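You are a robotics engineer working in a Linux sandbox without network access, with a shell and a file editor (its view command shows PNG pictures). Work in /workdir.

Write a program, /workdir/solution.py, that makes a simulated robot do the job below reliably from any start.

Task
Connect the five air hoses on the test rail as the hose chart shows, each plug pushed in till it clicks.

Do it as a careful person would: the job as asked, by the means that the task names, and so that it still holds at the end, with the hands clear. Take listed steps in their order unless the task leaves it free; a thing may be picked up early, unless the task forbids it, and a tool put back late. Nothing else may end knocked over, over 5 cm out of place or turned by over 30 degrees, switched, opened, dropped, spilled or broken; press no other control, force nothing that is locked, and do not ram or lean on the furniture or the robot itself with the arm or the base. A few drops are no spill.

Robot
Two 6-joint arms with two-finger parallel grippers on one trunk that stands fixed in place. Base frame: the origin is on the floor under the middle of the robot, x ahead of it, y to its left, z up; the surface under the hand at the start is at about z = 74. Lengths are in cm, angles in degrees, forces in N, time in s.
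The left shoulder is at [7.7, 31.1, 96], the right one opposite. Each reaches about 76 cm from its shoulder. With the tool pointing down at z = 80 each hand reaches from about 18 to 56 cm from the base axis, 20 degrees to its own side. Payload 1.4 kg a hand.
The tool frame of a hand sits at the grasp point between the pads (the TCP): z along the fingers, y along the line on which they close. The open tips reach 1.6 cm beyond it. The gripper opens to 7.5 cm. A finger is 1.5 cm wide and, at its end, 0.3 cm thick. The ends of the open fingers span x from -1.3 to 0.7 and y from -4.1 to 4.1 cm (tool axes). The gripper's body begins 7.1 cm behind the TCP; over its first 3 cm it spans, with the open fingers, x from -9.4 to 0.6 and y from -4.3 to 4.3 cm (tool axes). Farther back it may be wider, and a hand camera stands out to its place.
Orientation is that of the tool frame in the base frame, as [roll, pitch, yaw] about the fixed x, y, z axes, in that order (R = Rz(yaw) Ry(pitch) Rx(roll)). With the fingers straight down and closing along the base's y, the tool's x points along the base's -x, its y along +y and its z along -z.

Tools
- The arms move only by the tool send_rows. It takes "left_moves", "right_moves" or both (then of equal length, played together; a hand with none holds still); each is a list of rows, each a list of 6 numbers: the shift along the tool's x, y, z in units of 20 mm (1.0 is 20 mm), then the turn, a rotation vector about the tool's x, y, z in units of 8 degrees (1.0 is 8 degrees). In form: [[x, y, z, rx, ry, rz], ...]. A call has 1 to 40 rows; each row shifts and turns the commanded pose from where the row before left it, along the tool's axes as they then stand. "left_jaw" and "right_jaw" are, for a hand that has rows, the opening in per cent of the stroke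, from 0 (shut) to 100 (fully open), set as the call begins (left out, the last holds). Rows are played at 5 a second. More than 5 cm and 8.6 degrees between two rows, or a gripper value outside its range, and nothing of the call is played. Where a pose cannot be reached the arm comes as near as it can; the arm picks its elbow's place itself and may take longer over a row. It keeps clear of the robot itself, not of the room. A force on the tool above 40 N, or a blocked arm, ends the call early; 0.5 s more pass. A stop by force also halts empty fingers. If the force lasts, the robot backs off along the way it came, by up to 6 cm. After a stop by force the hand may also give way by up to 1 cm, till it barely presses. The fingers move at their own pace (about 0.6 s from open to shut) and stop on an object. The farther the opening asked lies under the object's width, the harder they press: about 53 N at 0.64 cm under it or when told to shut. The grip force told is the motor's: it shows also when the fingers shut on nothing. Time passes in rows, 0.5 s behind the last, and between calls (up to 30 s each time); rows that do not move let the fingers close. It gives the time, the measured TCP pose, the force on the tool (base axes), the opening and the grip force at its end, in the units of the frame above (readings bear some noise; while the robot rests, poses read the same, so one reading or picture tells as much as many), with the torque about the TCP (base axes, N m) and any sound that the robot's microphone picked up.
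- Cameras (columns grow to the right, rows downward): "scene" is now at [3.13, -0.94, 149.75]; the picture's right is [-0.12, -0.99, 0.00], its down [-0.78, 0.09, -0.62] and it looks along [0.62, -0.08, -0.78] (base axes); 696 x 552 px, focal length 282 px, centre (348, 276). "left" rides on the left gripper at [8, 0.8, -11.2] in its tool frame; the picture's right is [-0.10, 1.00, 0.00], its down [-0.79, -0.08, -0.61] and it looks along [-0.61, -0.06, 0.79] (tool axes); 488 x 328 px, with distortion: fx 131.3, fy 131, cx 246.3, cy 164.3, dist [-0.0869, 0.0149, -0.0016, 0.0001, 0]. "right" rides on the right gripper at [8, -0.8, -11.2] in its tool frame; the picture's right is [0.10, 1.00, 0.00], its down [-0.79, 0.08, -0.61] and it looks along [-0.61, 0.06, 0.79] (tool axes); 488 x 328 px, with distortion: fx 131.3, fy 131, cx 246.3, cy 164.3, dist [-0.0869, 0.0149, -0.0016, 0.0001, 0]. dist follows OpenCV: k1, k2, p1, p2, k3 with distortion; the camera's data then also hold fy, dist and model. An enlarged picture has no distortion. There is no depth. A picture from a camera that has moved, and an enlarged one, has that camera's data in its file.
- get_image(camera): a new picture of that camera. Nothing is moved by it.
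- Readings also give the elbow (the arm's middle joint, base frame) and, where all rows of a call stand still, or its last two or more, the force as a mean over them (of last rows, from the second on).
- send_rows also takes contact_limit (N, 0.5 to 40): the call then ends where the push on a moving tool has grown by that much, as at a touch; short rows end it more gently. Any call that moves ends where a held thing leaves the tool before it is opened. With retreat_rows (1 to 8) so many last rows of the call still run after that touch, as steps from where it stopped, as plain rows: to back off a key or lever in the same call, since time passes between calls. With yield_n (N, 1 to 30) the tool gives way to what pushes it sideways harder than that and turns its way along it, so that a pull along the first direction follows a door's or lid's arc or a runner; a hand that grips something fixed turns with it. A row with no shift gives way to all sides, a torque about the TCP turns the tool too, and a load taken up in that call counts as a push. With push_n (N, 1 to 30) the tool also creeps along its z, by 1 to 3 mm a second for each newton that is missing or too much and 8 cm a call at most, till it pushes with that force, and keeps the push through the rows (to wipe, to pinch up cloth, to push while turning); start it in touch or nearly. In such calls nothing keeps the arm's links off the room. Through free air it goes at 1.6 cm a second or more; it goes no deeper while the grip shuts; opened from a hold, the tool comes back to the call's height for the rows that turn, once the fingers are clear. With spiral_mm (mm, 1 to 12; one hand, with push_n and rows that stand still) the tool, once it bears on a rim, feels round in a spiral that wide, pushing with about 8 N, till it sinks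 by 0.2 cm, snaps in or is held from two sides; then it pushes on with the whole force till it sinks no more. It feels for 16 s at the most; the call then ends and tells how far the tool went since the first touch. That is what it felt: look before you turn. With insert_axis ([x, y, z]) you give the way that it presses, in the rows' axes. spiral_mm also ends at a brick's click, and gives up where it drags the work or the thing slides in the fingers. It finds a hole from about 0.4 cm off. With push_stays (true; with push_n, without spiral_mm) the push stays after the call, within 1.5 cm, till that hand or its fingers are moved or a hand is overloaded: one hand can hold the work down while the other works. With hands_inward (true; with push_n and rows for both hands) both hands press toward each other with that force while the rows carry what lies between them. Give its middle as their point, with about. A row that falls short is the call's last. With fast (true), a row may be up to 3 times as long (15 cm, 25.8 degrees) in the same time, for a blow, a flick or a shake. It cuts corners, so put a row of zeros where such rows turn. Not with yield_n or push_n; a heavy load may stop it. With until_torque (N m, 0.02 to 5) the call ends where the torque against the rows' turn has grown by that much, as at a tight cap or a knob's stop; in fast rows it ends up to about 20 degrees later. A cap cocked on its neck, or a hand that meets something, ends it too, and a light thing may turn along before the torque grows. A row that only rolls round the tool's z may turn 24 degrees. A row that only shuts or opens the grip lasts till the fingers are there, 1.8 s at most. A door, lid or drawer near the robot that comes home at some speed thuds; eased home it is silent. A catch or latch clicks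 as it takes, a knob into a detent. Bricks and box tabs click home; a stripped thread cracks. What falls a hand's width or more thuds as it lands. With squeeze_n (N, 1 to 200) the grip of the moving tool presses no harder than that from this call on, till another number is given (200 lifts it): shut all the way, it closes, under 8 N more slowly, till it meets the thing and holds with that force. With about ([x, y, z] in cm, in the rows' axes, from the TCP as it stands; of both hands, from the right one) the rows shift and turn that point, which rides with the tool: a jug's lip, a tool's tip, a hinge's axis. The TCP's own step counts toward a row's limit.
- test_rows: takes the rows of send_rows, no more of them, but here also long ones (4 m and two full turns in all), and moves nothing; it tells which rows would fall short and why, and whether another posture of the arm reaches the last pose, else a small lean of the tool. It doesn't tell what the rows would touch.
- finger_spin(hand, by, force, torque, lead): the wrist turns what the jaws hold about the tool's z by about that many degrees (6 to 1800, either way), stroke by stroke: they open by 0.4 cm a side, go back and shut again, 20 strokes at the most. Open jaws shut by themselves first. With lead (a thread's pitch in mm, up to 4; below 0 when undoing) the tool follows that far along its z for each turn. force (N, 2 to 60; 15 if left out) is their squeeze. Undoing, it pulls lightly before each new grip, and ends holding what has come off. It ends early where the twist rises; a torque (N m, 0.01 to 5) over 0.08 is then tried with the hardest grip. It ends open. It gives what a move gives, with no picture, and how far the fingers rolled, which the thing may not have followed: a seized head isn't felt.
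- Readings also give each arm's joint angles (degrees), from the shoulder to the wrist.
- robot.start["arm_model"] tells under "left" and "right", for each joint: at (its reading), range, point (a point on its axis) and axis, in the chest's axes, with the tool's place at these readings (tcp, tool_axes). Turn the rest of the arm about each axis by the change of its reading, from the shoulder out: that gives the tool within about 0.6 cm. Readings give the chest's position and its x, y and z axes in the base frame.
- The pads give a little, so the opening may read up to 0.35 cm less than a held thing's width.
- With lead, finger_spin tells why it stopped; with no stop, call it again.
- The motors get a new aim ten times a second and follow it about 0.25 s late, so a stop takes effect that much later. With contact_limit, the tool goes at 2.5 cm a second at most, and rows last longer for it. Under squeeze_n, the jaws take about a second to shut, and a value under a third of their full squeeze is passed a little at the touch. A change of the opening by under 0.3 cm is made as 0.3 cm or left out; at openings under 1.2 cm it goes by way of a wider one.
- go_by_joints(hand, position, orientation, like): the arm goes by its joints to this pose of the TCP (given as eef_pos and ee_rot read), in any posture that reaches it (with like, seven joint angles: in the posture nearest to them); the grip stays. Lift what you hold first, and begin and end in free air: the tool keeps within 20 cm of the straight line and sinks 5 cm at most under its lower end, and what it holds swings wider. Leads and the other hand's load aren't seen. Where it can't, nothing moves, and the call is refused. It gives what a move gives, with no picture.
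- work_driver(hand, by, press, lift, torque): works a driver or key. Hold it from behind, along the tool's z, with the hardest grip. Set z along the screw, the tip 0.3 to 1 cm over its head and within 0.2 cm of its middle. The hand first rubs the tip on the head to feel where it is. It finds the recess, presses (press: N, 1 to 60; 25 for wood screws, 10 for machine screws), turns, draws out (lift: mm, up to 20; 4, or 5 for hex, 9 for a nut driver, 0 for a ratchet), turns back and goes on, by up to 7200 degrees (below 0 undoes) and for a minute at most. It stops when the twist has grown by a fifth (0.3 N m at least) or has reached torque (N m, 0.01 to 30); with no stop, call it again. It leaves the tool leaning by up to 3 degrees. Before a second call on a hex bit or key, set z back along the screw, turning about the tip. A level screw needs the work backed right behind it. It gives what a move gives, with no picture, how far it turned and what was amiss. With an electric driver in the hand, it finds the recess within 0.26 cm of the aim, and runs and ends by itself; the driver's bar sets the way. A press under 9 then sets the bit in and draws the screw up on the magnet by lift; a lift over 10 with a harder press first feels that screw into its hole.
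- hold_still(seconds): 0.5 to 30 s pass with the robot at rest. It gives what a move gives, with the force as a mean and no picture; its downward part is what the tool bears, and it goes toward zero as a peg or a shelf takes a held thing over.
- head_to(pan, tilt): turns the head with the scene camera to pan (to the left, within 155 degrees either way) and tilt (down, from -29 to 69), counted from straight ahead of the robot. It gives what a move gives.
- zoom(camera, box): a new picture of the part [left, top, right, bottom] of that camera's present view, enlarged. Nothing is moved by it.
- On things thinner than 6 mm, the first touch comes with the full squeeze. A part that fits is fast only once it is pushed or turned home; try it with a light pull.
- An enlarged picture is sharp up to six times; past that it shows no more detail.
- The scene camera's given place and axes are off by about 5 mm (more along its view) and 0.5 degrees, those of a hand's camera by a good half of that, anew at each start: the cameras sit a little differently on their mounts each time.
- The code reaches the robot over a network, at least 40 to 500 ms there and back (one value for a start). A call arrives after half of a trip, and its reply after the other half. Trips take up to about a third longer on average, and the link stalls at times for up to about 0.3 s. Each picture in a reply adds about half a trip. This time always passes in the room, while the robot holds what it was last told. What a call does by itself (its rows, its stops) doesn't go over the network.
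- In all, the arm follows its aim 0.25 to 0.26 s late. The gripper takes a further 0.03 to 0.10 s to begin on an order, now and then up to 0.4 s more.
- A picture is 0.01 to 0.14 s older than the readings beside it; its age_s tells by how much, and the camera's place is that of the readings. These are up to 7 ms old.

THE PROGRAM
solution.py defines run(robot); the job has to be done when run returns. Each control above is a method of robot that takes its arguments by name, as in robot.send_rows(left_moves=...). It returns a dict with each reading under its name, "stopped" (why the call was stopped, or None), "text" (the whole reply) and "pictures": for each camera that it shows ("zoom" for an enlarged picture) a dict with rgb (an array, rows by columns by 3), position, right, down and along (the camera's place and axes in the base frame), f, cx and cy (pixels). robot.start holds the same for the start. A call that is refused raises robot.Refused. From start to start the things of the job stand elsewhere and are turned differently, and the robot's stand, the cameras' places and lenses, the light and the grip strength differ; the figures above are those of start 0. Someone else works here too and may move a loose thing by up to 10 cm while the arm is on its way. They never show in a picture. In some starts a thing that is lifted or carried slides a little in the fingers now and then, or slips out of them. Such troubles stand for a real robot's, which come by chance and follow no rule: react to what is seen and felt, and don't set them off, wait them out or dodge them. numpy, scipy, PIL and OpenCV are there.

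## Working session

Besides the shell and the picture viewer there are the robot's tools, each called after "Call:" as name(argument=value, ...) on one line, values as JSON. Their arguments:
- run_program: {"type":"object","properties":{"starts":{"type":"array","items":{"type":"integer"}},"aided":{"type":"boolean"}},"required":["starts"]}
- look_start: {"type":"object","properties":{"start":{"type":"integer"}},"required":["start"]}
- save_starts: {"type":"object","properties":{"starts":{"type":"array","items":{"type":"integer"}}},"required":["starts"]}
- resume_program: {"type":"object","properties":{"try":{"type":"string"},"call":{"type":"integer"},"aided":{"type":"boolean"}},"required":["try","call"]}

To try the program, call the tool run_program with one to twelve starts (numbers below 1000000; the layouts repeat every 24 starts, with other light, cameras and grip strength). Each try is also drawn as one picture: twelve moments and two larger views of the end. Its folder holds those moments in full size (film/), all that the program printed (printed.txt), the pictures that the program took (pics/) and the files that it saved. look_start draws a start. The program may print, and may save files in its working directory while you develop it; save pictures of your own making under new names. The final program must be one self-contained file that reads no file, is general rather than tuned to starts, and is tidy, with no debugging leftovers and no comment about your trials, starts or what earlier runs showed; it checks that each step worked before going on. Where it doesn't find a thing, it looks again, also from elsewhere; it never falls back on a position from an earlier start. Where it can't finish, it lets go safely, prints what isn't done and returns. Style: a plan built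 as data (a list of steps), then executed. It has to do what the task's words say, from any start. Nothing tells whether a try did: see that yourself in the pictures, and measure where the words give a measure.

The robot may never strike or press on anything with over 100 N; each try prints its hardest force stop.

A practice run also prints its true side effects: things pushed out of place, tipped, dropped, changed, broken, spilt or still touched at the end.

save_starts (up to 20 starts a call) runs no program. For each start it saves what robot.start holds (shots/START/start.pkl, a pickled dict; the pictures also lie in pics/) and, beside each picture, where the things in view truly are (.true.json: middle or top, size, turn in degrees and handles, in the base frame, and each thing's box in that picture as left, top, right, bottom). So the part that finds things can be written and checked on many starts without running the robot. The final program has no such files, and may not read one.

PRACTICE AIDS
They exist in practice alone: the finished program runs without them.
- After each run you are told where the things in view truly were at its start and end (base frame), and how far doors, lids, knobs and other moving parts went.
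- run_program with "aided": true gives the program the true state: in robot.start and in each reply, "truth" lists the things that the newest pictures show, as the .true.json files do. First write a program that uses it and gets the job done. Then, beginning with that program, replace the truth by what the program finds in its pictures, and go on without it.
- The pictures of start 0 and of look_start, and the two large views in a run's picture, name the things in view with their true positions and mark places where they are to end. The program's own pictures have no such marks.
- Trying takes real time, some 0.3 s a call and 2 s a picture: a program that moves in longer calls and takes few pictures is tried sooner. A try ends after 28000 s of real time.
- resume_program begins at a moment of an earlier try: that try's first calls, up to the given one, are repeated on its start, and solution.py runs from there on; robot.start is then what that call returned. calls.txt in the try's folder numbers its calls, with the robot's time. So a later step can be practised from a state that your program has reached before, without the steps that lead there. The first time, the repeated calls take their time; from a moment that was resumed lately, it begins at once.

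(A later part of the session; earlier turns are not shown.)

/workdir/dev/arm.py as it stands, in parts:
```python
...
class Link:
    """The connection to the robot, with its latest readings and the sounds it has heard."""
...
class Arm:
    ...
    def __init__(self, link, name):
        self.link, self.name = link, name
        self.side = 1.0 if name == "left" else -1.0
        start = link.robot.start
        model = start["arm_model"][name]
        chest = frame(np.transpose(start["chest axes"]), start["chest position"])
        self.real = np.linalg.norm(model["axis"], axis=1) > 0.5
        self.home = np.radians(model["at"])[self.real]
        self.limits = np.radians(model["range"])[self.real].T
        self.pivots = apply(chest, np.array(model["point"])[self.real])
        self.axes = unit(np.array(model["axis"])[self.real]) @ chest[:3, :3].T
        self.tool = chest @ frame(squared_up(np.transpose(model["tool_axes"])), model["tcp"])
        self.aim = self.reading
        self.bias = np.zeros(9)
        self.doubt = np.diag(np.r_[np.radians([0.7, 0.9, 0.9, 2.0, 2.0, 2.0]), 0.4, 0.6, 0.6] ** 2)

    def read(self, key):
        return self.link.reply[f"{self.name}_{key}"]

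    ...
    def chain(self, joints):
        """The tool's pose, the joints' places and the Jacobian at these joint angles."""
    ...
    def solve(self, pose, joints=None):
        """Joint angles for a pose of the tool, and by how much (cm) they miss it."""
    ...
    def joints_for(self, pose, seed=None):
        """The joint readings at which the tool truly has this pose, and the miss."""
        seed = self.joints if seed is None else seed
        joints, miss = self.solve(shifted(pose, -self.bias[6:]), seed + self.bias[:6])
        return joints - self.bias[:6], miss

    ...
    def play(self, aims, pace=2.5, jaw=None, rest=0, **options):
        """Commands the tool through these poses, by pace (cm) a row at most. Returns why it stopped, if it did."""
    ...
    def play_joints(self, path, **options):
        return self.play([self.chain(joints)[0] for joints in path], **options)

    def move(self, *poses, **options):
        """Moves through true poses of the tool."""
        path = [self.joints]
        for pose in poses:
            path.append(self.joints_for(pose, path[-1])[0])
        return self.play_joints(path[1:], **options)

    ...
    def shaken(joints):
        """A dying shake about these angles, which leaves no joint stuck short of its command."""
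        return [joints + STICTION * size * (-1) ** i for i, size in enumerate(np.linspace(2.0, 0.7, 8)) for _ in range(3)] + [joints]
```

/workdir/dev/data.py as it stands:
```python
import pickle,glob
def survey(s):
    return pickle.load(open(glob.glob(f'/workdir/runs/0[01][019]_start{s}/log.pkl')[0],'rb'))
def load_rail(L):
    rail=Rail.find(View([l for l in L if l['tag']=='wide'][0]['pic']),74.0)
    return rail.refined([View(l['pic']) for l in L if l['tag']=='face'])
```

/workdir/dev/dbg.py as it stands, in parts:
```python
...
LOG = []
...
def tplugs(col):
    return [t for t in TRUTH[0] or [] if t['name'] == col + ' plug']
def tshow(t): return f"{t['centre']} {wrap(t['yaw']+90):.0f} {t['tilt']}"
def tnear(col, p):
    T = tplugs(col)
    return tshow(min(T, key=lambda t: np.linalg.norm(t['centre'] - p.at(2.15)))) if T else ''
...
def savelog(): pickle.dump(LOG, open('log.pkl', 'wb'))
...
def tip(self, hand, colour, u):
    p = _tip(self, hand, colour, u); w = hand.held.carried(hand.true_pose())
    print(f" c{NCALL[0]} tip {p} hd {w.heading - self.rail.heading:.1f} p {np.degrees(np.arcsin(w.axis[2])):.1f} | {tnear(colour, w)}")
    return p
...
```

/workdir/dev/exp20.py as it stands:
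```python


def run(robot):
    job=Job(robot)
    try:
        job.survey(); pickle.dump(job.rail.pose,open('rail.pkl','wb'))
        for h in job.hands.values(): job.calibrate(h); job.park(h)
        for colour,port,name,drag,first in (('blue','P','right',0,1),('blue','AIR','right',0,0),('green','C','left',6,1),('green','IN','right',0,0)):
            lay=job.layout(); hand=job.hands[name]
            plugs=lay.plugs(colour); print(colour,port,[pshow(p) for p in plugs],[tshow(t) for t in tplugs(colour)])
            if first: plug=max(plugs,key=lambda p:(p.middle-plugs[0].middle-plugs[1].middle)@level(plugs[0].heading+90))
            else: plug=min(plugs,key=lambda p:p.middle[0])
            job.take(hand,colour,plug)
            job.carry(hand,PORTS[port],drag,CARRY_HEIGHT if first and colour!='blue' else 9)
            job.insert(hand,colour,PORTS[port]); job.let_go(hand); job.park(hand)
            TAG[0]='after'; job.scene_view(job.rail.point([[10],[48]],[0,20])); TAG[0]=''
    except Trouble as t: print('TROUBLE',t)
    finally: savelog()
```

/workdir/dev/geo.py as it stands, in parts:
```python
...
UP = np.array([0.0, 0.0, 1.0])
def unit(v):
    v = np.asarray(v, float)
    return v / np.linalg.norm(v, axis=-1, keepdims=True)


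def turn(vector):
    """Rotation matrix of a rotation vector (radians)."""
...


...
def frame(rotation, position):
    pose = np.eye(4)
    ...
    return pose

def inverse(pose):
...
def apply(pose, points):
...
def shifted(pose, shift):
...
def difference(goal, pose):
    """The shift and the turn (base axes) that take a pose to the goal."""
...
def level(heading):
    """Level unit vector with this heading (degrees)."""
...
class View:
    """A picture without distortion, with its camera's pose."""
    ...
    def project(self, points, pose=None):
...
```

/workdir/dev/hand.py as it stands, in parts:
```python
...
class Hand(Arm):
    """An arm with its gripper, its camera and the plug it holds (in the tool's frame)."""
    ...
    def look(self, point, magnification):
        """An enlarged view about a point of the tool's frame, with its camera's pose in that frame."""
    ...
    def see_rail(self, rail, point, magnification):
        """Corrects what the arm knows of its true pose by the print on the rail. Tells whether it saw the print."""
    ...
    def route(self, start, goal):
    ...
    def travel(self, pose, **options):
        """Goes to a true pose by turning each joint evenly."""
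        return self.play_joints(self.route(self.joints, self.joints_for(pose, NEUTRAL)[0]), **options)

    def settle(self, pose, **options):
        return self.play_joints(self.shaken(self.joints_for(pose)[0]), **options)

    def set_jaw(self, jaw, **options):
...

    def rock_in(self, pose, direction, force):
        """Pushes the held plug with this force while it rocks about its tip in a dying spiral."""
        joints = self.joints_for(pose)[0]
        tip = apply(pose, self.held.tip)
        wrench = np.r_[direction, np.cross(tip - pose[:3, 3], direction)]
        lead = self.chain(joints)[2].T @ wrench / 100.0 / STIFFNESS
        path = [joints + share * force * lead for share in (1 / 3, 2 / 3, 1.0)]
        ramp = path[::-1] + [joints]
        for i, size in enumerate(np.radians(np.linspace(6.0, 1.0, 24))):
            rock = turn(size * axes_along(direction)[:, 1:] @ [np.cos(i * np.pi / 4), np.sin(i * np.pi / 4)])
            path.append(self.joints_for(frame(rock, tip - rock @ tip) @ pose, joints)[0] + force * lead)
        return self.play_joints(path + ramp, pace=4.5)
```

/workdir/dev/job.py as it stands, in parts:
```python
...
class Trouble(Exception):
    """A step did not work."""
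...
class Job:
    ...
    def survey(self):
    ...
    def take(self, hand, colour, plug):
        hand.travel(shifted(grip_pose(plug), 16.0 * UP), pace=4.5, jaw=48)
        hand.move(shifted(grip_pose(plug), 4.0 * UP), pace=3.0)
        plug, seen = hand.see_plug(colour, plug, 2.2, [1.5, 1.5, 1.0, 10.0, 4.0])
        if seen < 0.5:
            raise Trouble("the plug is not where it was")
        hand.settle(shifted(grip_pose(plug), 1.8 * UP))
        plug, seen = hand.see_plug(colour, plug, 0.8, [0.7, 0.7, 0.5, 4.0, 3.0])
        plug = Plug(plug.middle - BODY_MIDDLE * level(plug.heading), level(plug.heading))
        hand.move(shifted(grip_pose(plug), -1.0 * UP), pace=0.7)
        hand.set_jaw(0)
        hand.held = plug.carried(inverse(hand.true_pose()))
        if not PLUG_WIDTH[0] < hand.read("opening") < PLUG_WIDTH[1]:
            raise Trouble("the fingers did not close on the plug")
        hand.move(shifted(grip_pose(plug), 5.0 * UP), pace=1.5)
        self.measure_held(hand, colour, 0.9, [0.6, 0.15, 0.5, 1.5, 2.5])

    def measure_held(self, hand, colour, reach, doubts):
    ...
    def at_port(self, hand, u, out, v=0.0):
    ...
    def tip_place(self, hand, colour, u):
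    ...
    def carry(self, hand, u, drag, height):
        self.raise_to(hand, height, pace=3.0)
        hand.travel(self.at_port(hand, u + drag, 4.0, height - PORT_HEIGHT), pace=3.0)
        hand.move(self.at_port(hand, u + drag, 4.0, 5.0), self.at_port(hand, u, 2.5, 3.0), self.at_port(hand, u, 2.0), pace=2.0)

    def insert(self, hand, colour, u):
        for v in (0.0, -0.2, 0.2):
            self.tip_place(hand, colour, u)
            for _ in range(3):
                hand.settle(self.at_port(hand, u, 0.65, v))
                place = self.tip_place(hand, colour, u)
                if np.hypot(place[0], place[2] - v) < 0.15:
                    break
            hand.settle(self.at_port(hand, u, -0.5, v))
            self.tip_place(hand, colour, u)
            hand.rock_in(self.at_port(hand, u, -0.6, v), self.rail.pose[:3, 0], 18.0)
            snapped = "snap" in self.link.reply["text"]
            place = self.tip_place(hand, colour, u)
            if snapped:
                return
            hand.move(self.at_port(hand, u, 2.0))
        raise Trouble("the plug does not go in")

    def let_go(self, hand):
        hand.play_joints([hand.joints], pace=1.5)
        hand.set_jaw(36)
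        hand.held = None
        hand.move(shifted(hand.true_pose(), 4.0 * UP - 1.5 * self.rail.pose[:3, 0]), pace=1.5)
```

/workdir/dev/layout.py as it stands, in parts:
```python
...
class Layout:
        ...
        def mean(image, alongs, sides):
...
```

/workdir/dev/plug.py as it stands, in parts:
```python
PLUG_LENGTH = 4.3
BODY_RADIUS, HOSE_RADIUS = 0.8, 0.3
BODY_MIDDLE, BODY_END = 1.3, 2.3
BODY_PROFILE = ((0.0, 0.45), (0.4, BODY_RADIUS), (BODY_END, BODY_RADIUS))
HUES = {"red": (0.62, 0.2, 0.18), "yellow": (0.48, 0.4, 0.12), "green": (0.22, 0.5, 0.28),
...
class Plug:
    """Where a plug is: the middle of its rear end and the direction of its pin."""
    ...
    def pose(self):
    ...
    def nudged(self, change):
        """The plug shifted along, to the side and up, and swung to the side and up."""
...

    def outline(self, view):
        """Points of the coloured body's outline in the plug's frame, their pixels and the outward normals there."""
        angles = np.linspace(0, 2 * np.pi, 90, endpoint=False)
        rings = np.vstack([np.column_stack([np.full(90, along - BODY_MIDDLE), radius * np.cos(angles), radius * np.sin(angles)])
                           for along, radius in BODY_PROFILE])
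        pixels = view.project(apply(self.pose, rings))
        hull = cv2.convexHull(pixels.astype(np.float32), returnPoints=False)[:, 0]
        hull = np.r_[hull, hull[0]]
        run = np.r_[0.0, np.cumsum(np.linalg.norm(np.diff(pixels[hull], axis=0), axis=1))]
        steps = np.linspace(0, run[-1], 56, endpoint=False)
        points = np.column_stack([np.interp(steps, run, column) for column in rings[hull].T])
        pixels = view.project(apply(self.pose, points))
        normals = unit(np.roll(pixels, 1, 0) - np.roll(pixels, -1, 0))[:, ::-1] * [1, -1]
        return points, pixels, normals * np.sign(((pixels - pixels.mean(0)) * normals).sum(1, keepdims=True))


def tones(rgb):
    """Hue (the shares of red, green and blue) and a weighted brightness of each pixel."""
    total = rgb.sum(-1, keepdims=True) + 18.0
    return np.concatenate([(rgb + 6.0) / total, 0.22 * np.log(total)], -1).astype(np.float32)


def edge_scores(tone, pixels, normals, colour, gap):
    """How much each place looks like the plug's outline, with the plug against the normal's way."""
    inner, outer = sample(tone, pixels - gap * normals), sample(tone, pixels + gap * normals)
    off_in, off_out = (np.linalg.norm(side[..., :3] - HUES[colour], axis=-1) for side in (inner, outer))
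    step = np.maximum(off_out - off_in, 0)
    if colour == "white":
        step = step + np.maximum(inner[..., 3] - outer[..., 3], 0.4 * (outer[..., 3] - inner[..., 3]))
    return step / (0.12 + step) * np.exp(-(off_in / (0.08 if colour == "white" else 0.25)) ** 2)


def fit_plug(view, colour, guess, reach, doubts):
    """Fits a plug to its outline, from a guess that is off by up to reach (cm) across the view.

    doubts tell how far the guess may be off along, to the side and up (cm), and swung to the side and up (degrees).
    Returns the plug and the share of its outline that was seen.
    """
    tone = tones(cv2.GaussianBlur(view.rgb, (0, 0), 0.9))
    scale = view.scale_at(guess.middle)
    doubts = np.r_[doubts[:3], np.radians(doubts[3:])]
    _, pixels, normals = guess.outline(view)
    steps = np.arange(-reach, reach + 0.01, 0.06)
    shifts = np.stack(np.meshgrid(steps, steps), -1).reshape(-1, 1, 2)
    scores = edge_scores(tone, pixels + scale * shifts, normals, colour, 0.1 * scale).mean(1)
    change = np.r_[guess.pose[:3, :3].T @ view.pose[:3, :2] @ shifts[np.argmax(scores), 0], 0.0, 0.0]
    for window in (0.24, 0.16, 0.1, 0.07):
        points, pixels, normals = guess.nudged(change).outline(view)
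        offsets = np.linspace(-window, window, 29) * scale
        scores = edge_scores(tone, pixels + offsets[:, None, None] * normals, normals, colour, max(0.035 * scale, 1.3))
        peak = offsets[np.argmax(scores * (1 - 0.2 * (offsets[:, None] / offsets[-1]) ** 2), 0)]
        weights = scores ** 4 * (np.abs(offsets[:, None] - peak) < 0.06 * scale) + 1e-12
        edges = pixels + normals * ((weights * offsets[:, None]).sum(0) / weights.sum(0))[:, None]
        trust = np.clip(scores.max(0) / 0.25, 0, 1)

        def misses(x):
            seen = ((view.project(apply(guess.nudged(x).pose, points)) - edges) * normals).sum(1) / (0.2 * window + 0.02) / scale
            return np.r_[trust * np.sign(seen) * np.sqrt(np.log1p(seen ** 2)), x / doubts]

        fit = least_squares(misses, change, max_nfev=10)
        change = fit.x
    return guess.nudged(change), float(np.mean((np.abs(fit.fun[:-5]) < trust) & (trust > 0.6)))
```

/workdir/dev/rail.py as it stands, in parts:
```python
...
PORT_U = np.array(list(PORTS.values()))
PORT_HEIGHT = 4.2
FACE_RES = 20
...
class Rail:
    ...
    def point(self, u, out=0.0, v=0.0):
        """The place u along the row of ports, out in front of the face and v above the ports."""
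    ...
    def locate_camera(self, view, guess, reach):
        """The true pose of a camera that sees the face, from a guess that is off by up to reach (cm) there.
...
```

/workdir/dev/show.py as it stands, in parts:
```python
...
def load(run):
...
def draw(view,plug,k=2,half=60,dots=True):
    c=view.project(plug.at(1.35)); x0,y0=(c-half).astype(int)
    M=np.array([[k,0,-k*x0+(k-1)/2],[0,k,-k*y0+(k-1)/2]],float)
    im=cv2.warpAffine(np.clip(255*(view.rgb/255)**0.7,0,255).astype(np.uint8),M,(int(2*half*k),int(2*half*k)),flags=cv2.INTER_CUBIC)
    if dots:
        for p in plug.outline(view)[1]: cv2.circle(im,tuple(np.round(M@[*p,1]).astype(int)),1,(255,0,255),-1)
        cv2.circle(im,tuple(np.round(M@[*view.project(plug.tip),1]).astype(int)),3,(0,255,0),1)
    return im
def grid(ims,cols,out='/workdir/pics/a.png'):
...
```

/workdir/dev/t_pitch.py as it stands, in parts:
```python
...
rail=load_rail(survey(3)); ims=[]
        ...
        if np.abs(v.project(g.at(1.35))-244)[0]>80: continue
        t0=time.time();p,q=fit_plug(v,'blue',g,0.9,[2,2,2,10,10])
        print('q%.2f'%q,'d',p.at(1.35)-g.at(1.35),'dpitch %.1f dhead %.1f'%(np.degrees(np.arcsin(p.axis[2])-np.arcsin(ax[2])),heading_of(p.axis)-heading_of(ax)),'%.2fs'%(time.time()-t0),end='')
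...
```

```bash
cd /workdir/dev; python - <<'E'
s=open('plug.py').read()
i=s.index("        def misses(x):"); 
s=s[:i]+'''        def misses(x):
            return ((view.project(apply(guess.nudged(x).pose, points)) - edges) * normals).sum(1) / scale

        spread = 0.2 * window + 0.02
        slopes = np.column_stack([(misses(change + step) - misses(change)) / 1e-3 for step in 1e-3 * np.eye(5)])
        for _ in range(4):
            miss = misses(change)
            weighted = slopes.T * trust ** 2 / (spread ** 2 + miss ** 2)
            change = change - np.linalg.solve(weighted @ slopes + np.diag(doubts ** -2.0), weighted @ miss + change / doubts ** 2)
    return guess.nudged(change), float(np.mean((np.abs(misses(change)) < 0.045) & (trust > 0.6)))
'''
s=s.replace("        trust = np.clip(scores.max(0) / 0.25, 0, 1)\n\n\n","        trust = np.clip(scores.max(0) / 0.25, 0, 1)\n\n")
open('plug.py','w').write(s)
s=open('arm.py').read()
s=s.replace("self.play([self.chain(joints)[0] for joints in path]","self.play([self.chain(joints + self.sag)[0] for joints in path]")
s=s.replace("        self.bias = np.zeros(9)\n","        self.bias, self.sag = np.zeros(9), np.zeros(6)\n")
open('arm.py','w').write(s)
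s=open('hand.py').read()
s=s.replace('''        return self.play_joints(self.route(''','''        self.sag = np.zeros(6)
        return self.play_joints(self.route(''')
s=s.replace('''    def settle(self, pose, **options):
        return self.play_joints(self.shaken(self.joints_for(pose)[0]), **options)
''','''    def settle(self, pose, share):
        """Comes to rest at a true pose, and makes up for this share of the sag that is left from now on."""
        joints = self.joints_for(pose)[0]
        self.play_joints(self.shaken(joints))
        self.sag += share * np.clip(joints - self.joints, -0.03, 0.03)
''')
s=s.replace("def rock_in(self, pose, direction, force):","def rock_in(self, pose, direction, force, angle):").replace("np.linspace(6.0, 1.0, 24)","np.linspace(angle, 1.0, 24)")
open('hand.py','w').write(s)
s=open('job.py').read()
s=s.replace("1.8 * UP))","1.8 * UP), 0.8)")
i=s.index("    def insert("); j=s.index("    def let_go")
s=s[:i]+'''    def insert(self, hand, colour, u):
        inward = self.rail.pose[:3, 0]
        for v in (0.0, -0.2, 0.2):
            hand.settle(self.at_port(hand, u, 1.5, 2.0), 0.9)
            self.measure_held(hand, colour, 0.6, [0.4, 0.15, 0.4, 1.5, 3.0])
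            hand.see_rail(self.rail, self.rail.point(u, 0.0, 0.5), 3.0)
            for _ in range(4):
                hand.settle(self.at_port(hand, u, 0.65, v), 0.7)
                place = self.tip_place(hand, colour, u)
                if np.hypot(place[0], place[2] - v) < 0.14:
                    break
            hand.settle(self.at_port(hand, u, -0.1, v), 0.0)
            self.tip_place(hand, colour, u)
            hand.rock_in(self.at_port(hand, u, -0.2, v), inward, 5.0, 2.0)
            place = self.tip_place(hand, colour, u)
            for force in (18.0, 22.0):
                if place[1] > -0.1:
                    break
                hand.rock_in(self.at_port(hand, u, -0.6, v), inward, force, 6.0)
                snapped = "snap" in self.link.reply["text"]
                place = self.tip_place(hand, colour, u)
                if snapped:
                    return
            hand.move(self.at_port(hand, u, 2.0))
        raise Trouble("the plug does not go in")

'''+s[j:]
s=s.replace(", self.at_port(hand, u, 2.5, 3.0), self.at_port(hand, u, 2.0), pace",", self.at_port(hand, u, 2.5, 3.0), pace")
open('job.py','w').write(s)
s=open('dbg.py').read()
s=s.replace("""| {tnear(colour, w)}")""","""| {tnear(colour, w)} sag{np.degrees(hand.sag).round(1)}")""")
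open('dbg.py','w').write(s)
E
python t_pitch.py | cut -c1-110; ./mk.sh geo.py rail.py plug.py layout.py arm.py hand.py job.py dbg.py exp20.py
```

```text
016 0 64 camrot [ 0.02 -1.1   2.25] 
016 2 33 camrot [0.11 0.69 1.62] q0.93 d [-0.22  0.09  0.15] dpitch 1.8 dhead -0.0 0.03s
016 3 22 camrot [0.15 1.1  1.72] q0.84 d [-0.15  0.06  0.14] dpitch 1.1 dhead 0.2 0.03s
016 4 19 camrot [ 0.15 -2.31  2.71] q0.84 d [ 0.11 -0.06 -0.17] dpitch 3.9 dhead -0.3 0.03s
016 7 18 camrot [ 0.39 -1.96  2.37] q0.89 d [ 0.13 -0.01 -0.12] dpitch 5.0 dhead -0.5 0.03s
016 13 18 camrot [ 0.24 -1.88  2.39] q0.82 d [ 0.04 -0.04 -0.08] dpitch 4.0 dhead 0.6 0.02s
016 16 33 camrot [ 0.37 -2.58  2.16] q0.91 d [-0.03 -0.29 -0.11] dpitch 3.9 dhead 1.2 0.03s
016 17 29 camrot [ 0.41 -2.47  2.52] q0.84 d [ 0.02 -0.3  -0.14] dpitch 3.2 dhead 0.7 0.03s
016 18 37 camrot [-0.16 -0.92  2.41] q0.80 d [-0.24 -0.01 -0.02] dpitch 2.1 dhead 2.2 0.03s
023 0 16 camrot [-0.02 -2.14  2.37] q0.86 d [ 0.16 -0.03 -0.09] dpitch 6.0 dhead -0.5 0.02s
023 1 16 camrot [-0.01 -2.15  2.32] q0.86 d [ 0.23 -0.03 -0.1 ] dpitch 6.3 dhead -0.4 0.03s
014 0 37 camrot [-1.39 -2.17  0.99] q0.91 d [-0.19 -0.04 -0.01] dpitch 1.3 dhead -0.8 0.03s
014 5 29 camrot [-1.4  -2.03  0.95] q0.91 d [-0.13 -0.04  0.05] dpitch 0.1 dhead -0.3 0.02s
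014 10 30 camrot [-1.39 -2.05  0.84] q0.91 d [-0.17 -0.04  0.06] dpitch 0.1 dhead -0.4 0.03s
```

Call:
run_program(starts=[3], aided=true)

```text
start 3: the program ran to its end; ended at 198 s after 105 calls; force stops 0; side effects: ar green hose is still touched; picture: runs/027_start3/film.png
truly, at the start (base frame, cm): red air hose middle [43.9, -29.7, 74.5]; red plug middle [37.7, -22.7, 74.8], turned 17.0 degrees; red plug middle [45.0, -20.4, 74.8], turned 17.0 degrees; yellow air hose middle [75.6, 38.0, 74.5]; yellow plug middle [77.2, 28.7, 74.8], turned 166.0 degrees; yellow plug middle [69.8, 30.5, 74.8], turned 166.0 degrees; green air hose middle [52.4, 38.9, 74.5]; green plug middle [52.3, 29.5, 74.8], turned 155.0 degrees; green plug middle [45.3, 32.7, 74.8], turned 156.0 degrees; white air hose middle [55.8, -37.7, 74.5]; white plug middle [49.6, -30.6, 74.8], turned 17.0 degrees; white plug middle [56.8, -28.4, 74.8], turned 17.0 degrees; blue air hose middle [34.0, 0.9, 74.5]; blue plug middle [43.4, 1.2, 74.8], turned -112.0 degrees; blue plug middle [40.6, -5.8, 74.8], turned -112.0 degrees
truly, at the end (base frame, cm): red air hose middle [43.9, -29.7, 74.5]; red plug middle [37.7, -22.7, 74.8], turned 17.0 degrees; red plug middle [45.0, -20.4, 74.8], turned 17.0 degrees; yellow air hose middle [75.6, 38.0, 74.5]; yellow plug middle [77.2, 28.7, 74.8], turned 166.0 degrees; yellow plug middle [69.8, 30.5, 74.8], turned 166.0 degrees; green air hose middle [53.4, 38.7, 74.5]; green plug middle [55.7, 28.8, 75.0], turned 165.0 degrees; green plug middle [45.4, 32.7, 74.8], turned 153.0 degrees; white air hose middle [55.8, -37.7, 74.5]; white plug middle [49.6, -30.6, 74.8], turned 17.0 degrees; white plug middle [56.8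, -28.4, 74.8], turned 17.0 degrees; blue air hose middle [40.2, -13.3, 77.8]; blue plug middle [48.1, -5.6, 78.5], turned -88.0 degrees; blue plug middle [48.1, -21.3, 78.5], turned -92.0 degrees; air valves carton middle [89.5, 52.0, 77.0], turned -96.0 degrees
.2 -0.1]
 c43 tip [ 0.06  0.65 -0.08] hd 0.2 p 0.2 | [46.3, -5.6, 78.4] 1 85 sag[ 0.  -0.3 -0.2  0.   0.3  0.1]
 c46 tip [ 0.12  0.06 -0.01] hd -0.2 p -0.2 | [46.9, -5.7, 78.5] 0 84 sag[ 0.  -0.3 -0.2  0.   0.3  0.1]
 c49 tip [-0.05 -0.41  0.25] hd -0.5 p 0.3 | [47.3, -5.5, 78.7] 0 84 sag[ 0.  -0.3 -0.2  0.   0.3  0.1]
   ! ['heard: snap']
 [23] held blue q0.86 d[-0.26 -0.09  0.14] [48.06 -6.2  78.39] -1 92 | [48.1, -5.5, 78.5] -1 88 s0.54
 c52 tip [-0.01 -0.96  0.22] hd -1.3 p 2.0 | [48.1, -5.5, 78.5] -1 88 sag[ 0.  -0.3 -0.2  0.   0.3  0.1]
blue AIR ['[ 47.35 -12.75  74.81] 0 90'] ['[48.1, -5.5, 78.5] -1 89', '[46.8, -11.9, 74.8] 2 90']
 [28] lying blue q0.93 d[-0.53 -0.34 -0.27] [ 46.81 -13.05  74.57] 3 92 | [46.8, -11.9, 74.8] 2 90 
 [29] lying blue q0.86 d[-0.19  0.   -0.02] [ 46.63 -13.06  74.55] 2 92 | [46.8, -11.9, 74.8] 2 90 
 [30] held blue q0.70 d[ 0.55 -0.05 -0.23] [ 46.76 -13.37  78.65] 2 94 | [46.4, -12.2, 79.0] 2 89 s0.14
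 [31] held blue q0.82 d[ 0.37  0.02 -0.17] [ 46.11 -22.04  79.84] 0 93 | [45.4, -20.7, 80.4] -1 85 s-0.16
 [32] rail True [-0.19  0.4   0.26] [ 0.59 -0.35  0.18]
 c78 tip [ 0.02  0.49 -0.05] hd 0.3 p 0.2 | [46.1, -21.3, 78.5] -3 82 sag[-0.  -0.3 -0.2  0.6  0.5 -0.1]
 c81 tip [-0.07  0.04 -0.1 ] hd -0.0 p 0.1 | [46.6, -21.3, 78.5] -3 81 sag[-0.  -0.3 -0.2  0.6  0.5 -0.1]
 c84 tip [ 0.01 -0.56  0.26] hd -0.8 p 0.8 | [47.2, -21.3, 78.8] -3 82 sag[-0.  -0.3 -0.2  0.6  0.5 -0.1]
 [39] held blue q0.77 d[-0.16  0.01  0.07] [ 48.1  -22.21  78.35] -0 91 | [47.6, -21.3, 78.7] -3 85 s-0.00
 c87 tip [-0.   -0.83  0.19] hd -0.5 p 1.4 | [47.6, -21.3, 78.7] -3 85 sag[-0.  -0.3 -0.2  0.6  0.5 -0.1]
   ! ['heard: snap']
 [41] held blue q0.75 d[-0.12  0.01  0.02] [ 48.55 -22.27  78.35] -0 92 | [48.1, -21.3, 78.6] -2 85 s0.12
 c90 tip [ 0.04 -1.21  0.24] hd -0.5 p 2.2 | [48.1, -21.3, 78.6] -2 85 sag[-0.  -0.3 -0.2  0.6  0.5 -0.1]
green C ['[45.67 32.09 74.81] -112 90', '[52.55 28.84 74.81] -112 90'] ['[52.3, 29.5, 74.8] -115 90', '[45.3, 32.7, 74.8] -114 90']
   ! ['left hand out of reach, approached as far as the arm can: row 26 (row 26: joint 6 at its end (1 is at the shou']
 [46] lying green q0.93 d[-0.59  0.24  0.08] [52.96 29.31 74.96] -115 95 | [52.3, 29.5, 74.8] -115 90 
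 [47] lying green q0.91 d[-0.03 -0.25 -0.08] [52.74 29.44 74.87] -116 94 | [52.3, 29.5, 74.8] -115 90 
   ! ['left hand out of reach, approached as far as the arm can: row 8 (row 8: joint 6 at its end (1 is at the should']
TROUBLE the fingers did not close on the plug
```

```bash
cd /workdir/dev; head -c 1500 ../runs/027_start3/printed.txt; cat > t_v.py <<'E'
exec(open('show.py').read())
L=load(sys.argv[1]); ims=[]
for i in map(int,sys.argv[2:]):
    l=L[i]; v=View(l['pic']); v.pose=l['tool']@inverse(l['reading'])@v.pose
    p=Plug(*l['fit']); ims.append(draw(v,p,k=2,half=85))
grid(ims,4)
E
python t_v.py 027 11 12 13 15 29 30 31 33
```

```text
 [4] rail True [ 0.27 -1.14  0.24] [-1.51 -2.04  1.25]
 [6] rail True [ 0.56 -0.82 -0.15] [ 0.36 -1.2   2.18]
blue P ['[43.66  0.3  74.81] -22 90', '[40.66 -6.7  74.81] -22 90'] ['[43.4, 1.2, 74.8] -22 90', '[40.6, -5.8, 74.8] -22 90']
 [10] lying blue q0.93 d[-0.57  0.33  0.26] [43.26  0.83 75.09] -22 92 | [43.4, 1.2, 74.8] -22 90 
 [11] lying blue q0.80 d[-0.18  0.05 -0.04] [43.1   0.94 75.06] -22 92 | [43.4, 1.2, 74.8] -22 90 
 [12] held blue q0.79 d[ 0.4   0.3  -0.15] [43.25  0.52 79.05] -22 93 | [43.2, 1.0, 78.9] -21 89 s0.34
 [13] held blue q0.84 d[ 0.1   0.11 -0.03] [45.71 -6.2  80.09] 0 91 | [45.5, -5.5, 80.2] 1 86 s0.26
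 c40 tip [ 0.11  0.86 -0.25] hd -0.1 p -0.3 | [46.1, -5.7, 78.2] 1 84 sag[-0.  -0.2  0.  -0.3  0.2 -0.1]
 c43 tip [ 0.06  0.65 -0.08] hd 0.2 p 0.2 | [46.3, -5.6, 78.4] 1 85 sag[ 0.  -0.3 -0.2  0.   0.3  0.1]
 c46 tip [ 0.12  0.06 -0.01] hd -0.2 p -0.2 | [46.9, -5.7, 78.5] 0 84 sag[ 0.  -0.3 -0.2  0.   0.3  0.1]
 c49 tip [-0.05 -0.41  0.25] hd -0.5 p 0.3 | [47.3, -5.5, 78.7] 0 84 sag[ 0.  -0.3 -0.2  0.   0.3  0.1]
   ! ['heard: snap']
 [23] held blue q0.86 d[-0.26 -0.09  0.14] [48.06 -6.2  78.39] -1 92 | [48.1, -5.5, 78.5] -1 88 s0.54
 c52 tip [-0.01 -0.96  0.22] hd -1.3 p 2.0 | [48.1, -5.5, 78.5] -1 88 sag[ 0.  -0.3 -0.2  0.   0.3  0.1]
blue AIR ['[ 47.35 -12.75  74.81] 0 90'] ['[48.1, -5.5, 78.5] -1 89', '[46.8, -11.9, 74.8] 2 90']
 [28] lying blue q0.93 d[-0.53 -0.34 -0.27] [ 46.81 -13.05  74.57] 3 92 | [46.8, -11.9, 74.8] 2 90 
 [29] lying blue q0.
```

View /workdir/pics/a.png

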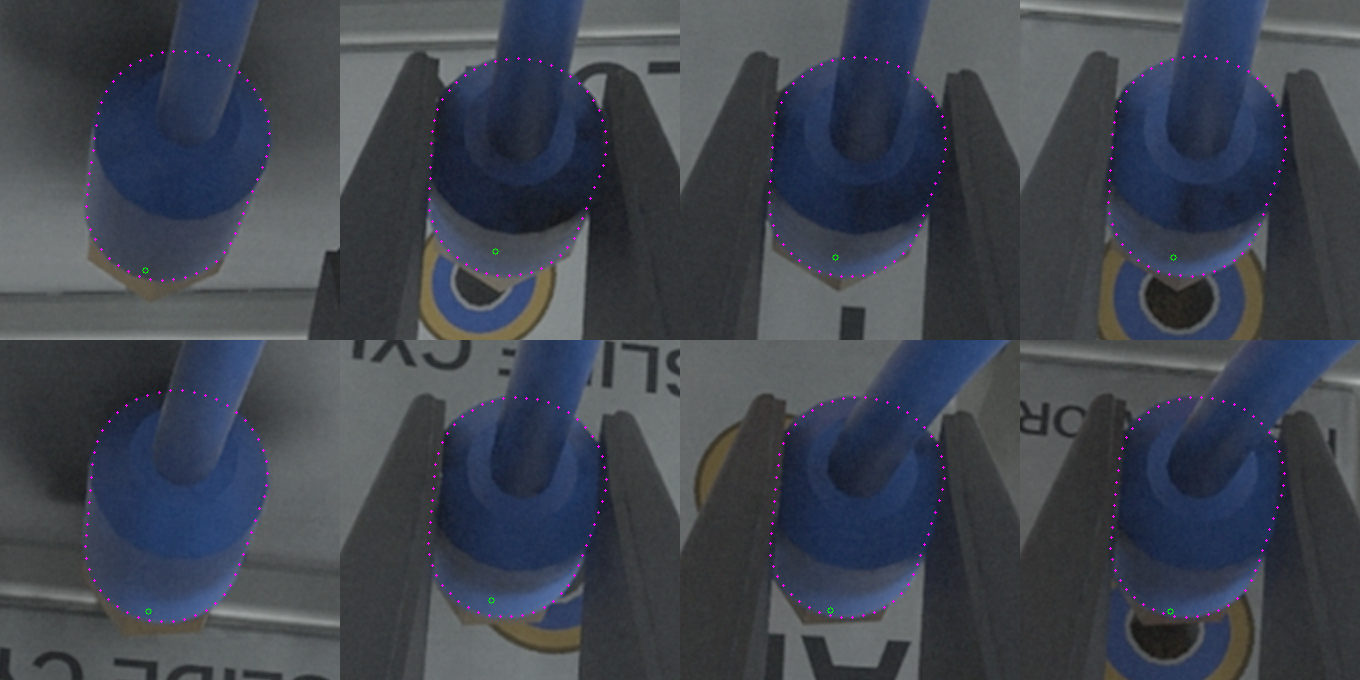

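```bash
cd /workdir/dev; sed -i 's/^PORT_HEIGHT = 4.2/PORT_HEIGHT = 4.45/' rail.py; sed -n 36,44p ../runs/027_start3/calls.txt | cut -c1-100; cat > exp21.py <<'E'


def run(robot):
    link=Link(robot); hand=Hand(link,'right')
    for k in range(3):
        for m in (1.2,2,3,6):
            hand.look([-1,0,1.5],m); LOG[-1].update(reading=hand.reading)
        print([tshow(t) for t in tplugs('blue')], hand.read('ee_rot'))
        if k==0: hand.play([shifted(hand.aim,[-5,0,0])])
        if k==1: hand.play([frame(turn([0,-np.radians(6),0])@hand.aim[:3,:3],hand.aim[:3,3]+[4,0,0])])
    savelog()
E
./mk.sh geo.py rail.py plug.py layout.py arm.py hand.py job.py dbg.py exp21.py
```

```text
36 54.4 s zoom
37 54.8 s zoom
38 60.9 s send_rows
39 61.1 s zoom
40 61.5 s zoom
41 67.6 s send_rows
42 67.8 s zoom
43 68.2 s zoom
44 74.2 s send_rows
```

Call:
resume_program(try="027_start3", call=40, aided=true)

```text
start 3: the program ran to its end; ended at 69 s after 15 calls; force stops 0; side effects: ar blue hose a is still touched; picture: runs/028_start3/film.png
truly, at the start (base frame, cm): red air hose middle [43.9, -29.7, 74.5]; red plug middle [37.7, -22.7, 74.8], turned 17.0 degrees; red plug middle [45.0, -20.4, 74.8], turned 17.0 degrees; yellow air hose middle [75.6, 38.0, 74.5]; yellow plug middle [77.2, 28.7, 74.8], turned 166.0 degrees; yellow plug middle [69.8, 30.5, 74.8], turned 166.0 degrees; green air hose middle [52.4, 38.9, 74.5]; green plug middle [52.3, 29.5, 74.8], turned 155.0 degrees; green plug middle [45.3, 32.7, 74.8], turned 156.0 degrees; white air hose middle [55.8, -37.7, 74.5]; white plug middle [49.6, -30.6, 74.8], turned 17.0 degrees; white plug middle [56.8, -28.4, 74.8], turned 17.0 degrees; blue air hose middle [34.0, 0.9, 74.5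]; blue plug middle [43.4, 1.2, 74.8], turned -112.0 degrees; blue plug middle [40.6, -5.8, 74.8], turned -112.0 degrees
truly, at the end (base frame, cm): red air hose middle [43.9, -29.7, 74.5]; red plug middle [37.7, -22.7, 74.8], turned 17.0 degrees; red plug middle [45.0, -20.4, 74.8], turned 17.0 degrees; yellow air hose middle [75.6, 38.0, 74.5]; yellow plug middle [77.2, 28.7, 74.8], turned 166.0 degrees; yellow plug middle [69.8, 30.5, 74.8], turned 166.0 degrees; green air hose middle [52.4, 38.9, 74.5]; green plug middle [52.3, 29.5, 74.8], turned 155.0 degrees; green plug middle [45.3, 32.7, 74.8], turned 156.0 degrees; white air hose middle [55.8, -37.7, 74.5]; white plug middle [49.6, -30.6, 74.8], turned 17.0 degrees; blue air hose middle [36.2, -9.0, 76.2]; blue plug middle [44.8, -5.4, 78.8], turned -90.0 degrees; blue plug middle [44.5, -13.2, 74.8], turned -92.0 degrees; hose chart middle [77.6, -0.8, 87.3], turned -98.0 degrees
['[46.1, -5.7, 78.2] 1 84', '[46.2, -11.5, 74.8] 8 90'] [-179.7, 34.8, 178.0]
['[41.1, -5.7, 77.8] 1 84', '[42.3, -12.0, 74.8] 7 90'] [-179.5, 34.2, 178.5]
['[44.8, -5.4, 78.8] 0 90', '[44.5, -13.2, 74.8] -2 90'] [179.4, 40.4, 177.2]
```

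```bash
cd /workdir/dev; cat > t_p2.py <<'E'
exec(open('show.py').read())
L=load('028'); rail=load_rail(survey(3)); ims=[]
print(rail.pose[:3,3],rail.heading)
for k in range(3):
    for l in L[4*k:4*k+3]:
        v=View(l['pic']); r=rail.locate_camera(v,shifted(v.pose,[0.3,-0.9,-0.2]),1.8)
        if r is None: print('none'); continue
        print(k,round(v.f),r[1],difference(r[0],v.pose)[:3],np.degrees(difference(r[0],v.pose)[3:]))
        if v.f<300: best=r[0]
    l=L[4*k+3]; v=View(l['pic']); v.pose=best
    t=max([t for t in l['truth'] if t['name']=='blue plug'],key=lambda t:t['centre'][2])
    ax=level(t['yaw']+90)*np.sin(np.radians(t['tilt']))-UP*np.cos(np.radians(t['tilt']))
    g=Plug(np.array(t['centre'])+[0.2,-0.87,-0.24]-2.15*ax,ax)
    p,q=fit_plug(v,'blue',g,0.9,[2,2,2,20,20])
    print('   q%.2f'%q,'d',p.middle-g.middle,'tip',p.tip-g.tip,'dpitch %.1f'%(np.degrees(np.arcsin(p.axis[2])-np.arcsin(ax[2]))))
    ims.append(draw(v,g,k=3,half=75))
grid(ims,3)
E
python t_p2.py
```

```text
[49.19 20.41 78.21] 0.3287482310819281
0 138 75 [ 0.54 -1.45 -0.46] [ 0.15 -0.66  2.38]
0 236 64 [ 0.56 -1.43 -0.44] [ 0.15 -0.55  2.37]
0 374 38 [ 0.53 -1.36 -0.46] [ 0.07 -0.63  2.18]
   q0.84 d [ 0.16  0.06 -0.08] tip [0.18 0.02 0.25] dpitch 6.3
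1 138 50 [ 0.62 -1.47 -0.44] [ 0.12 -0.36  2.17]
1 236 68 [ 0.61 -1.46 -0.57] [ 0.13 -0.66  2.16]
1 374 40 [ 0.59 -1.45 -0.6 ] [ 0.12 -0.72  2.15]
   q0.80 d [ 0.32 -0.02 -0.16] tip [ 0.34 -0.05  0.14] dpitch 5.6
2 138 75 [ 0.47 -1.4  -0.43] [-0.02 -0.7   2.47]
2 236 67 [ 0.49 -1.39 -0.41] [-0.03 -0.58  2.47]
2 374 46 [ 0.45 -1.37 -0.52] [-0.06 -0.9   2.42]
   q0.80 d [ 0.34 -0.   -0.15] tip [0.32 0.01 0.18] dpitch 6.3
```

View /workdir/pics/a.png

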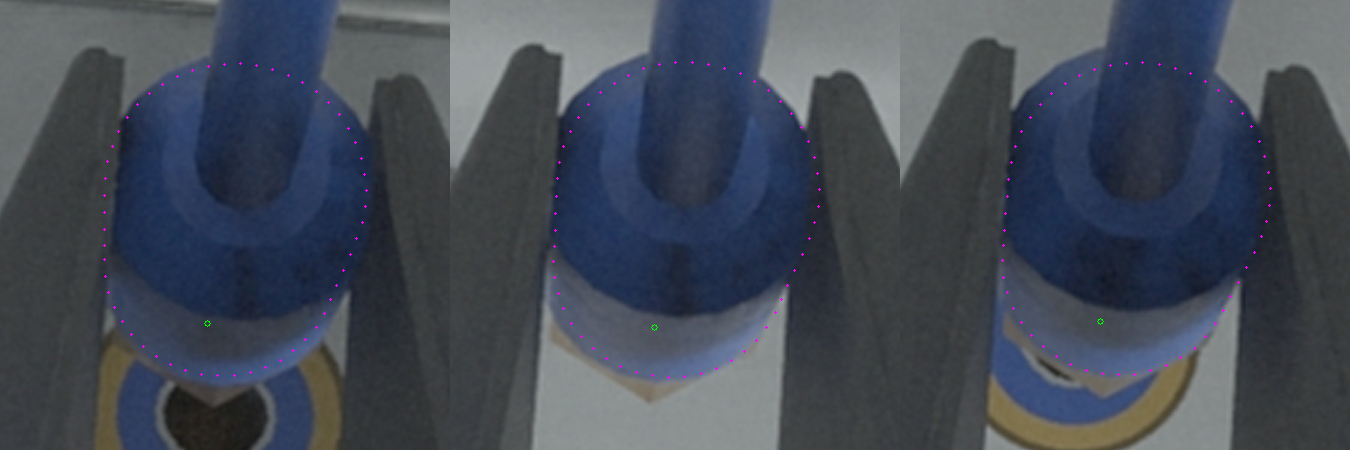

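```bash
cd /workdir/dev; python - <<'E'
s=open('plug.py').read()
s=s.replace("BODY_RADIUS, HOSE_RADIUS = 0.8, 0.3","BODY_RADIUS, HOSE_RADIUS = 0.85, 0.3").replace("((0.0, 0.45), (0.4, BODY_RADIUS)","((0.0, 0.48), (0.4, BODY_RADIUS)")
i=s.index("    def outline("); j=s.index("def tones")
s=s[:i]+'''    def outline(self, view, width):
        """The coloured body's outline and its shoulder's crease, as far as they show within this width (cm).

        Returns the points in the plug's frame, their pixels, the outward normals there and which are on the crease.
        """
        def ring(along, radius, angles):
            return np.column_stack([np.full(len(angles), along - BODY_MIDDLE), radius * np.cos(angles), radius * np.sin(angles)])

        rings = np.vstack([ring(*step, np.linspace(0, 2 * np.pi, 90, endpoint=False)) for step in BODY_PROFILE])
        pixels = view.project(apply(self.pose, rings))
        hull = cv2.convexHull(pixels.astype(np.float32), returnPoints=False)[:, 0]
        hull = np.r_[hull, hull[0]]
        run = np.r_[0.0, np.cumsum(np.linalg.norm(np.diff(pixels[hull], axis=0), axis=1))]
        outer = np.column_stack([np.interp(np.linspace(0, run[-1], 64, endpoint=False), run, column) for column in rings[hull].T])
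        eye = apply(inverse(self.pose), view.pose[:3, 3])
        angles = np.arctan2(eye[2], eye[1]) + np.linspace(-0.8, 0.8, 13)
        points = np.vstack([outer, ring(*BODY_PROFILE[1], angles)])
        tangents = np.vstack([np.roll(outer, 1, 0) - np.roll(outer, -1, 0), ring(BODY_MIDDLE, 0.1, angles + np.pi / 2)])
        pixels = view.project(apply(self.pose, points))
        normals = unit(view.project(apply(self.pose, points + 0.1 * tangents)) - pixels)[:, ::-1] * [1, -1]
        normals *= np.sign(((pixels - pixels[:64].mean(0)) * normals).sum(1, keepdims=True))
        shown = np.abs(points[:, 1]) < width / 2
        return points[shown], pixels[shown], normals[shown], (np.arange(len(points)) >= 64)[shown]


'''+s[j:]
s=s.replace("def edge_scores(tone, pixels, normals, colour, gap):","def edge_scores(tone, pixels, normals, crease, colour, gap):")
s=s.replace("    return step / (0.12 + step)","    step = np.where(crease, 1.5 * np.linalg.norm(inner - outer, axis=-1), step)\n    return step / (0.12 + step)")
s=s.replace("def fit_plug(view, colour, guess, reach, doubts):","def fit_plug(view, colour, guess, reach, doubts, width=2.0):")
s=s.replace("_, pixels, normals = guess.outline(view)","_, pixels, normals, crease = guess.outline(view, width)")
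s=s.replace("normals, colour, 0.1 * scale).mean(1)","normals, crease, colour, 0.1 * scale)[:, ~crease].mean(1)")
s=s.replace("points, pixels, normals = guess.nudged(change).outline(view)","points, pixels, normals, crease = guess.nudged(change).outline(view, width)")
s=s.replace("normals, normals, colour, max","normals, normals, crease, colour, max")
open('plug.py','w').write(s)
s=open('show.py').read()
s=s.replace("plug.outline(view)[1]","plug.outline(view,2.0)[1]")
open('show.py','w').write(s)
s=open('t_p2.py').read()
s=s.replace("[2,2,2,20,20])","[2,2,2,20,20],1.45)").replace("draw(v,g,","draw(v,p,").replace("        print(k,round","        #print(k,round")
open('t_p2.py','w').write(s)
s=open('t_pitch.py').read()
s=s.replace("[2,2,2,10,10])","[2,2,2,10,10],1.45 if t['centre'][2]>76 else 2)")
open('t_pitch.py','w').write(s)
E
python t_p2.py; python t_pitch.py
```

```text
[49.19 20.41 78.21] 0.3287482310819281
   q0.85 d [ 0.19  0.04 -0.07] tip [ 0.19  0.04 -0.01] dpitch 1.3
   q0.88 d [ 0.35 -0.03 -0.15] tip [ 0.35 -0.04 -0.11] dpitch 0.7
   q0.62 d [-1.9  -0.26  0.62] tip [-1.92 -0.58  0.47] dpitch -3.0
016 0 64 camrot [ 0.02 -1.1   2.25] 
016 2 33 camrot [0.11 0.69 1.62] q0.94 d [ 0.29 -0.08 -0.16] dpitch 0.7 dhead 0.3 0.04s
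016 3 22 camrot [0.15 1.1  1.72] q0.86 d [ 0.27 -0.08 -0.03] dpitch -1.0 dhead 0.6 0.03s
016 4 19 camrot [ 0.15 -2.31  2.71] q0.89 d [ 0.42 -0.05 -0.25] dpitch 1.1 dhead -0.3 0.03s
016 7 18 camrot [ 0.39 -1.96  2.37] q0.85 d [ 0.26 -0.01 -0.16] dpitch 0.8 dhead -0.3 0.03s
016 13 18 camrot [ 0.24 -1.88  2.39] q0.83 d [ 0.19 -0.05 -0.13] dpitch -0.1 dhead 0.3 0.03s
016 16 33 camrot [ 0.37 -2.58  2.16] q0.92 d [ 0.32  0.11 -0.39] dpitch 1.6 dhead 1.1 0.03s
016 17 29 camrot [ 0.41 -2.47  2.52] q0.83 d [ 0.34  0.05 -0.32] dpitch 0.9 dhead 0.5 0.03s
016 18 37 camrot [-0.16 -0.92  2.41] q0.81 d [ 0.29  0.01 -0.15] dpitch 1.1 dhead 2.0 0.03s
023 0 16 camrot [-0.02 -2.14  2.37] q0.88 d [ 0.25 -0.04 -0.11] dpitch 1.5 dhead -0.2 0.03s
023 1 16 camrot [-0.01 -2.15  2.32] q0.88 d [ 0.27 -0.04 -0.11] dpitch 1.5 dhead 0.0 0.02s
014 0 37 camrot [-1.39 -2.17  0.99] q0.91 d [ 0.2  -0.05 -0.19] dpitch -0.0 dhead -0.2 0.02s
014 5 29 camrot [-1.4  -2.03  0.95] q0.89 d [ 0.32 -0.06 -0.17] dpitch -0.6 dhead 0.3 0.03s
014 10 30 camrot [-1.39 -2.05  0.84] q0.89 d [ 0.27 -0.06 -0.15] dpitch -0.5 dhead 0.5 0.03s
```

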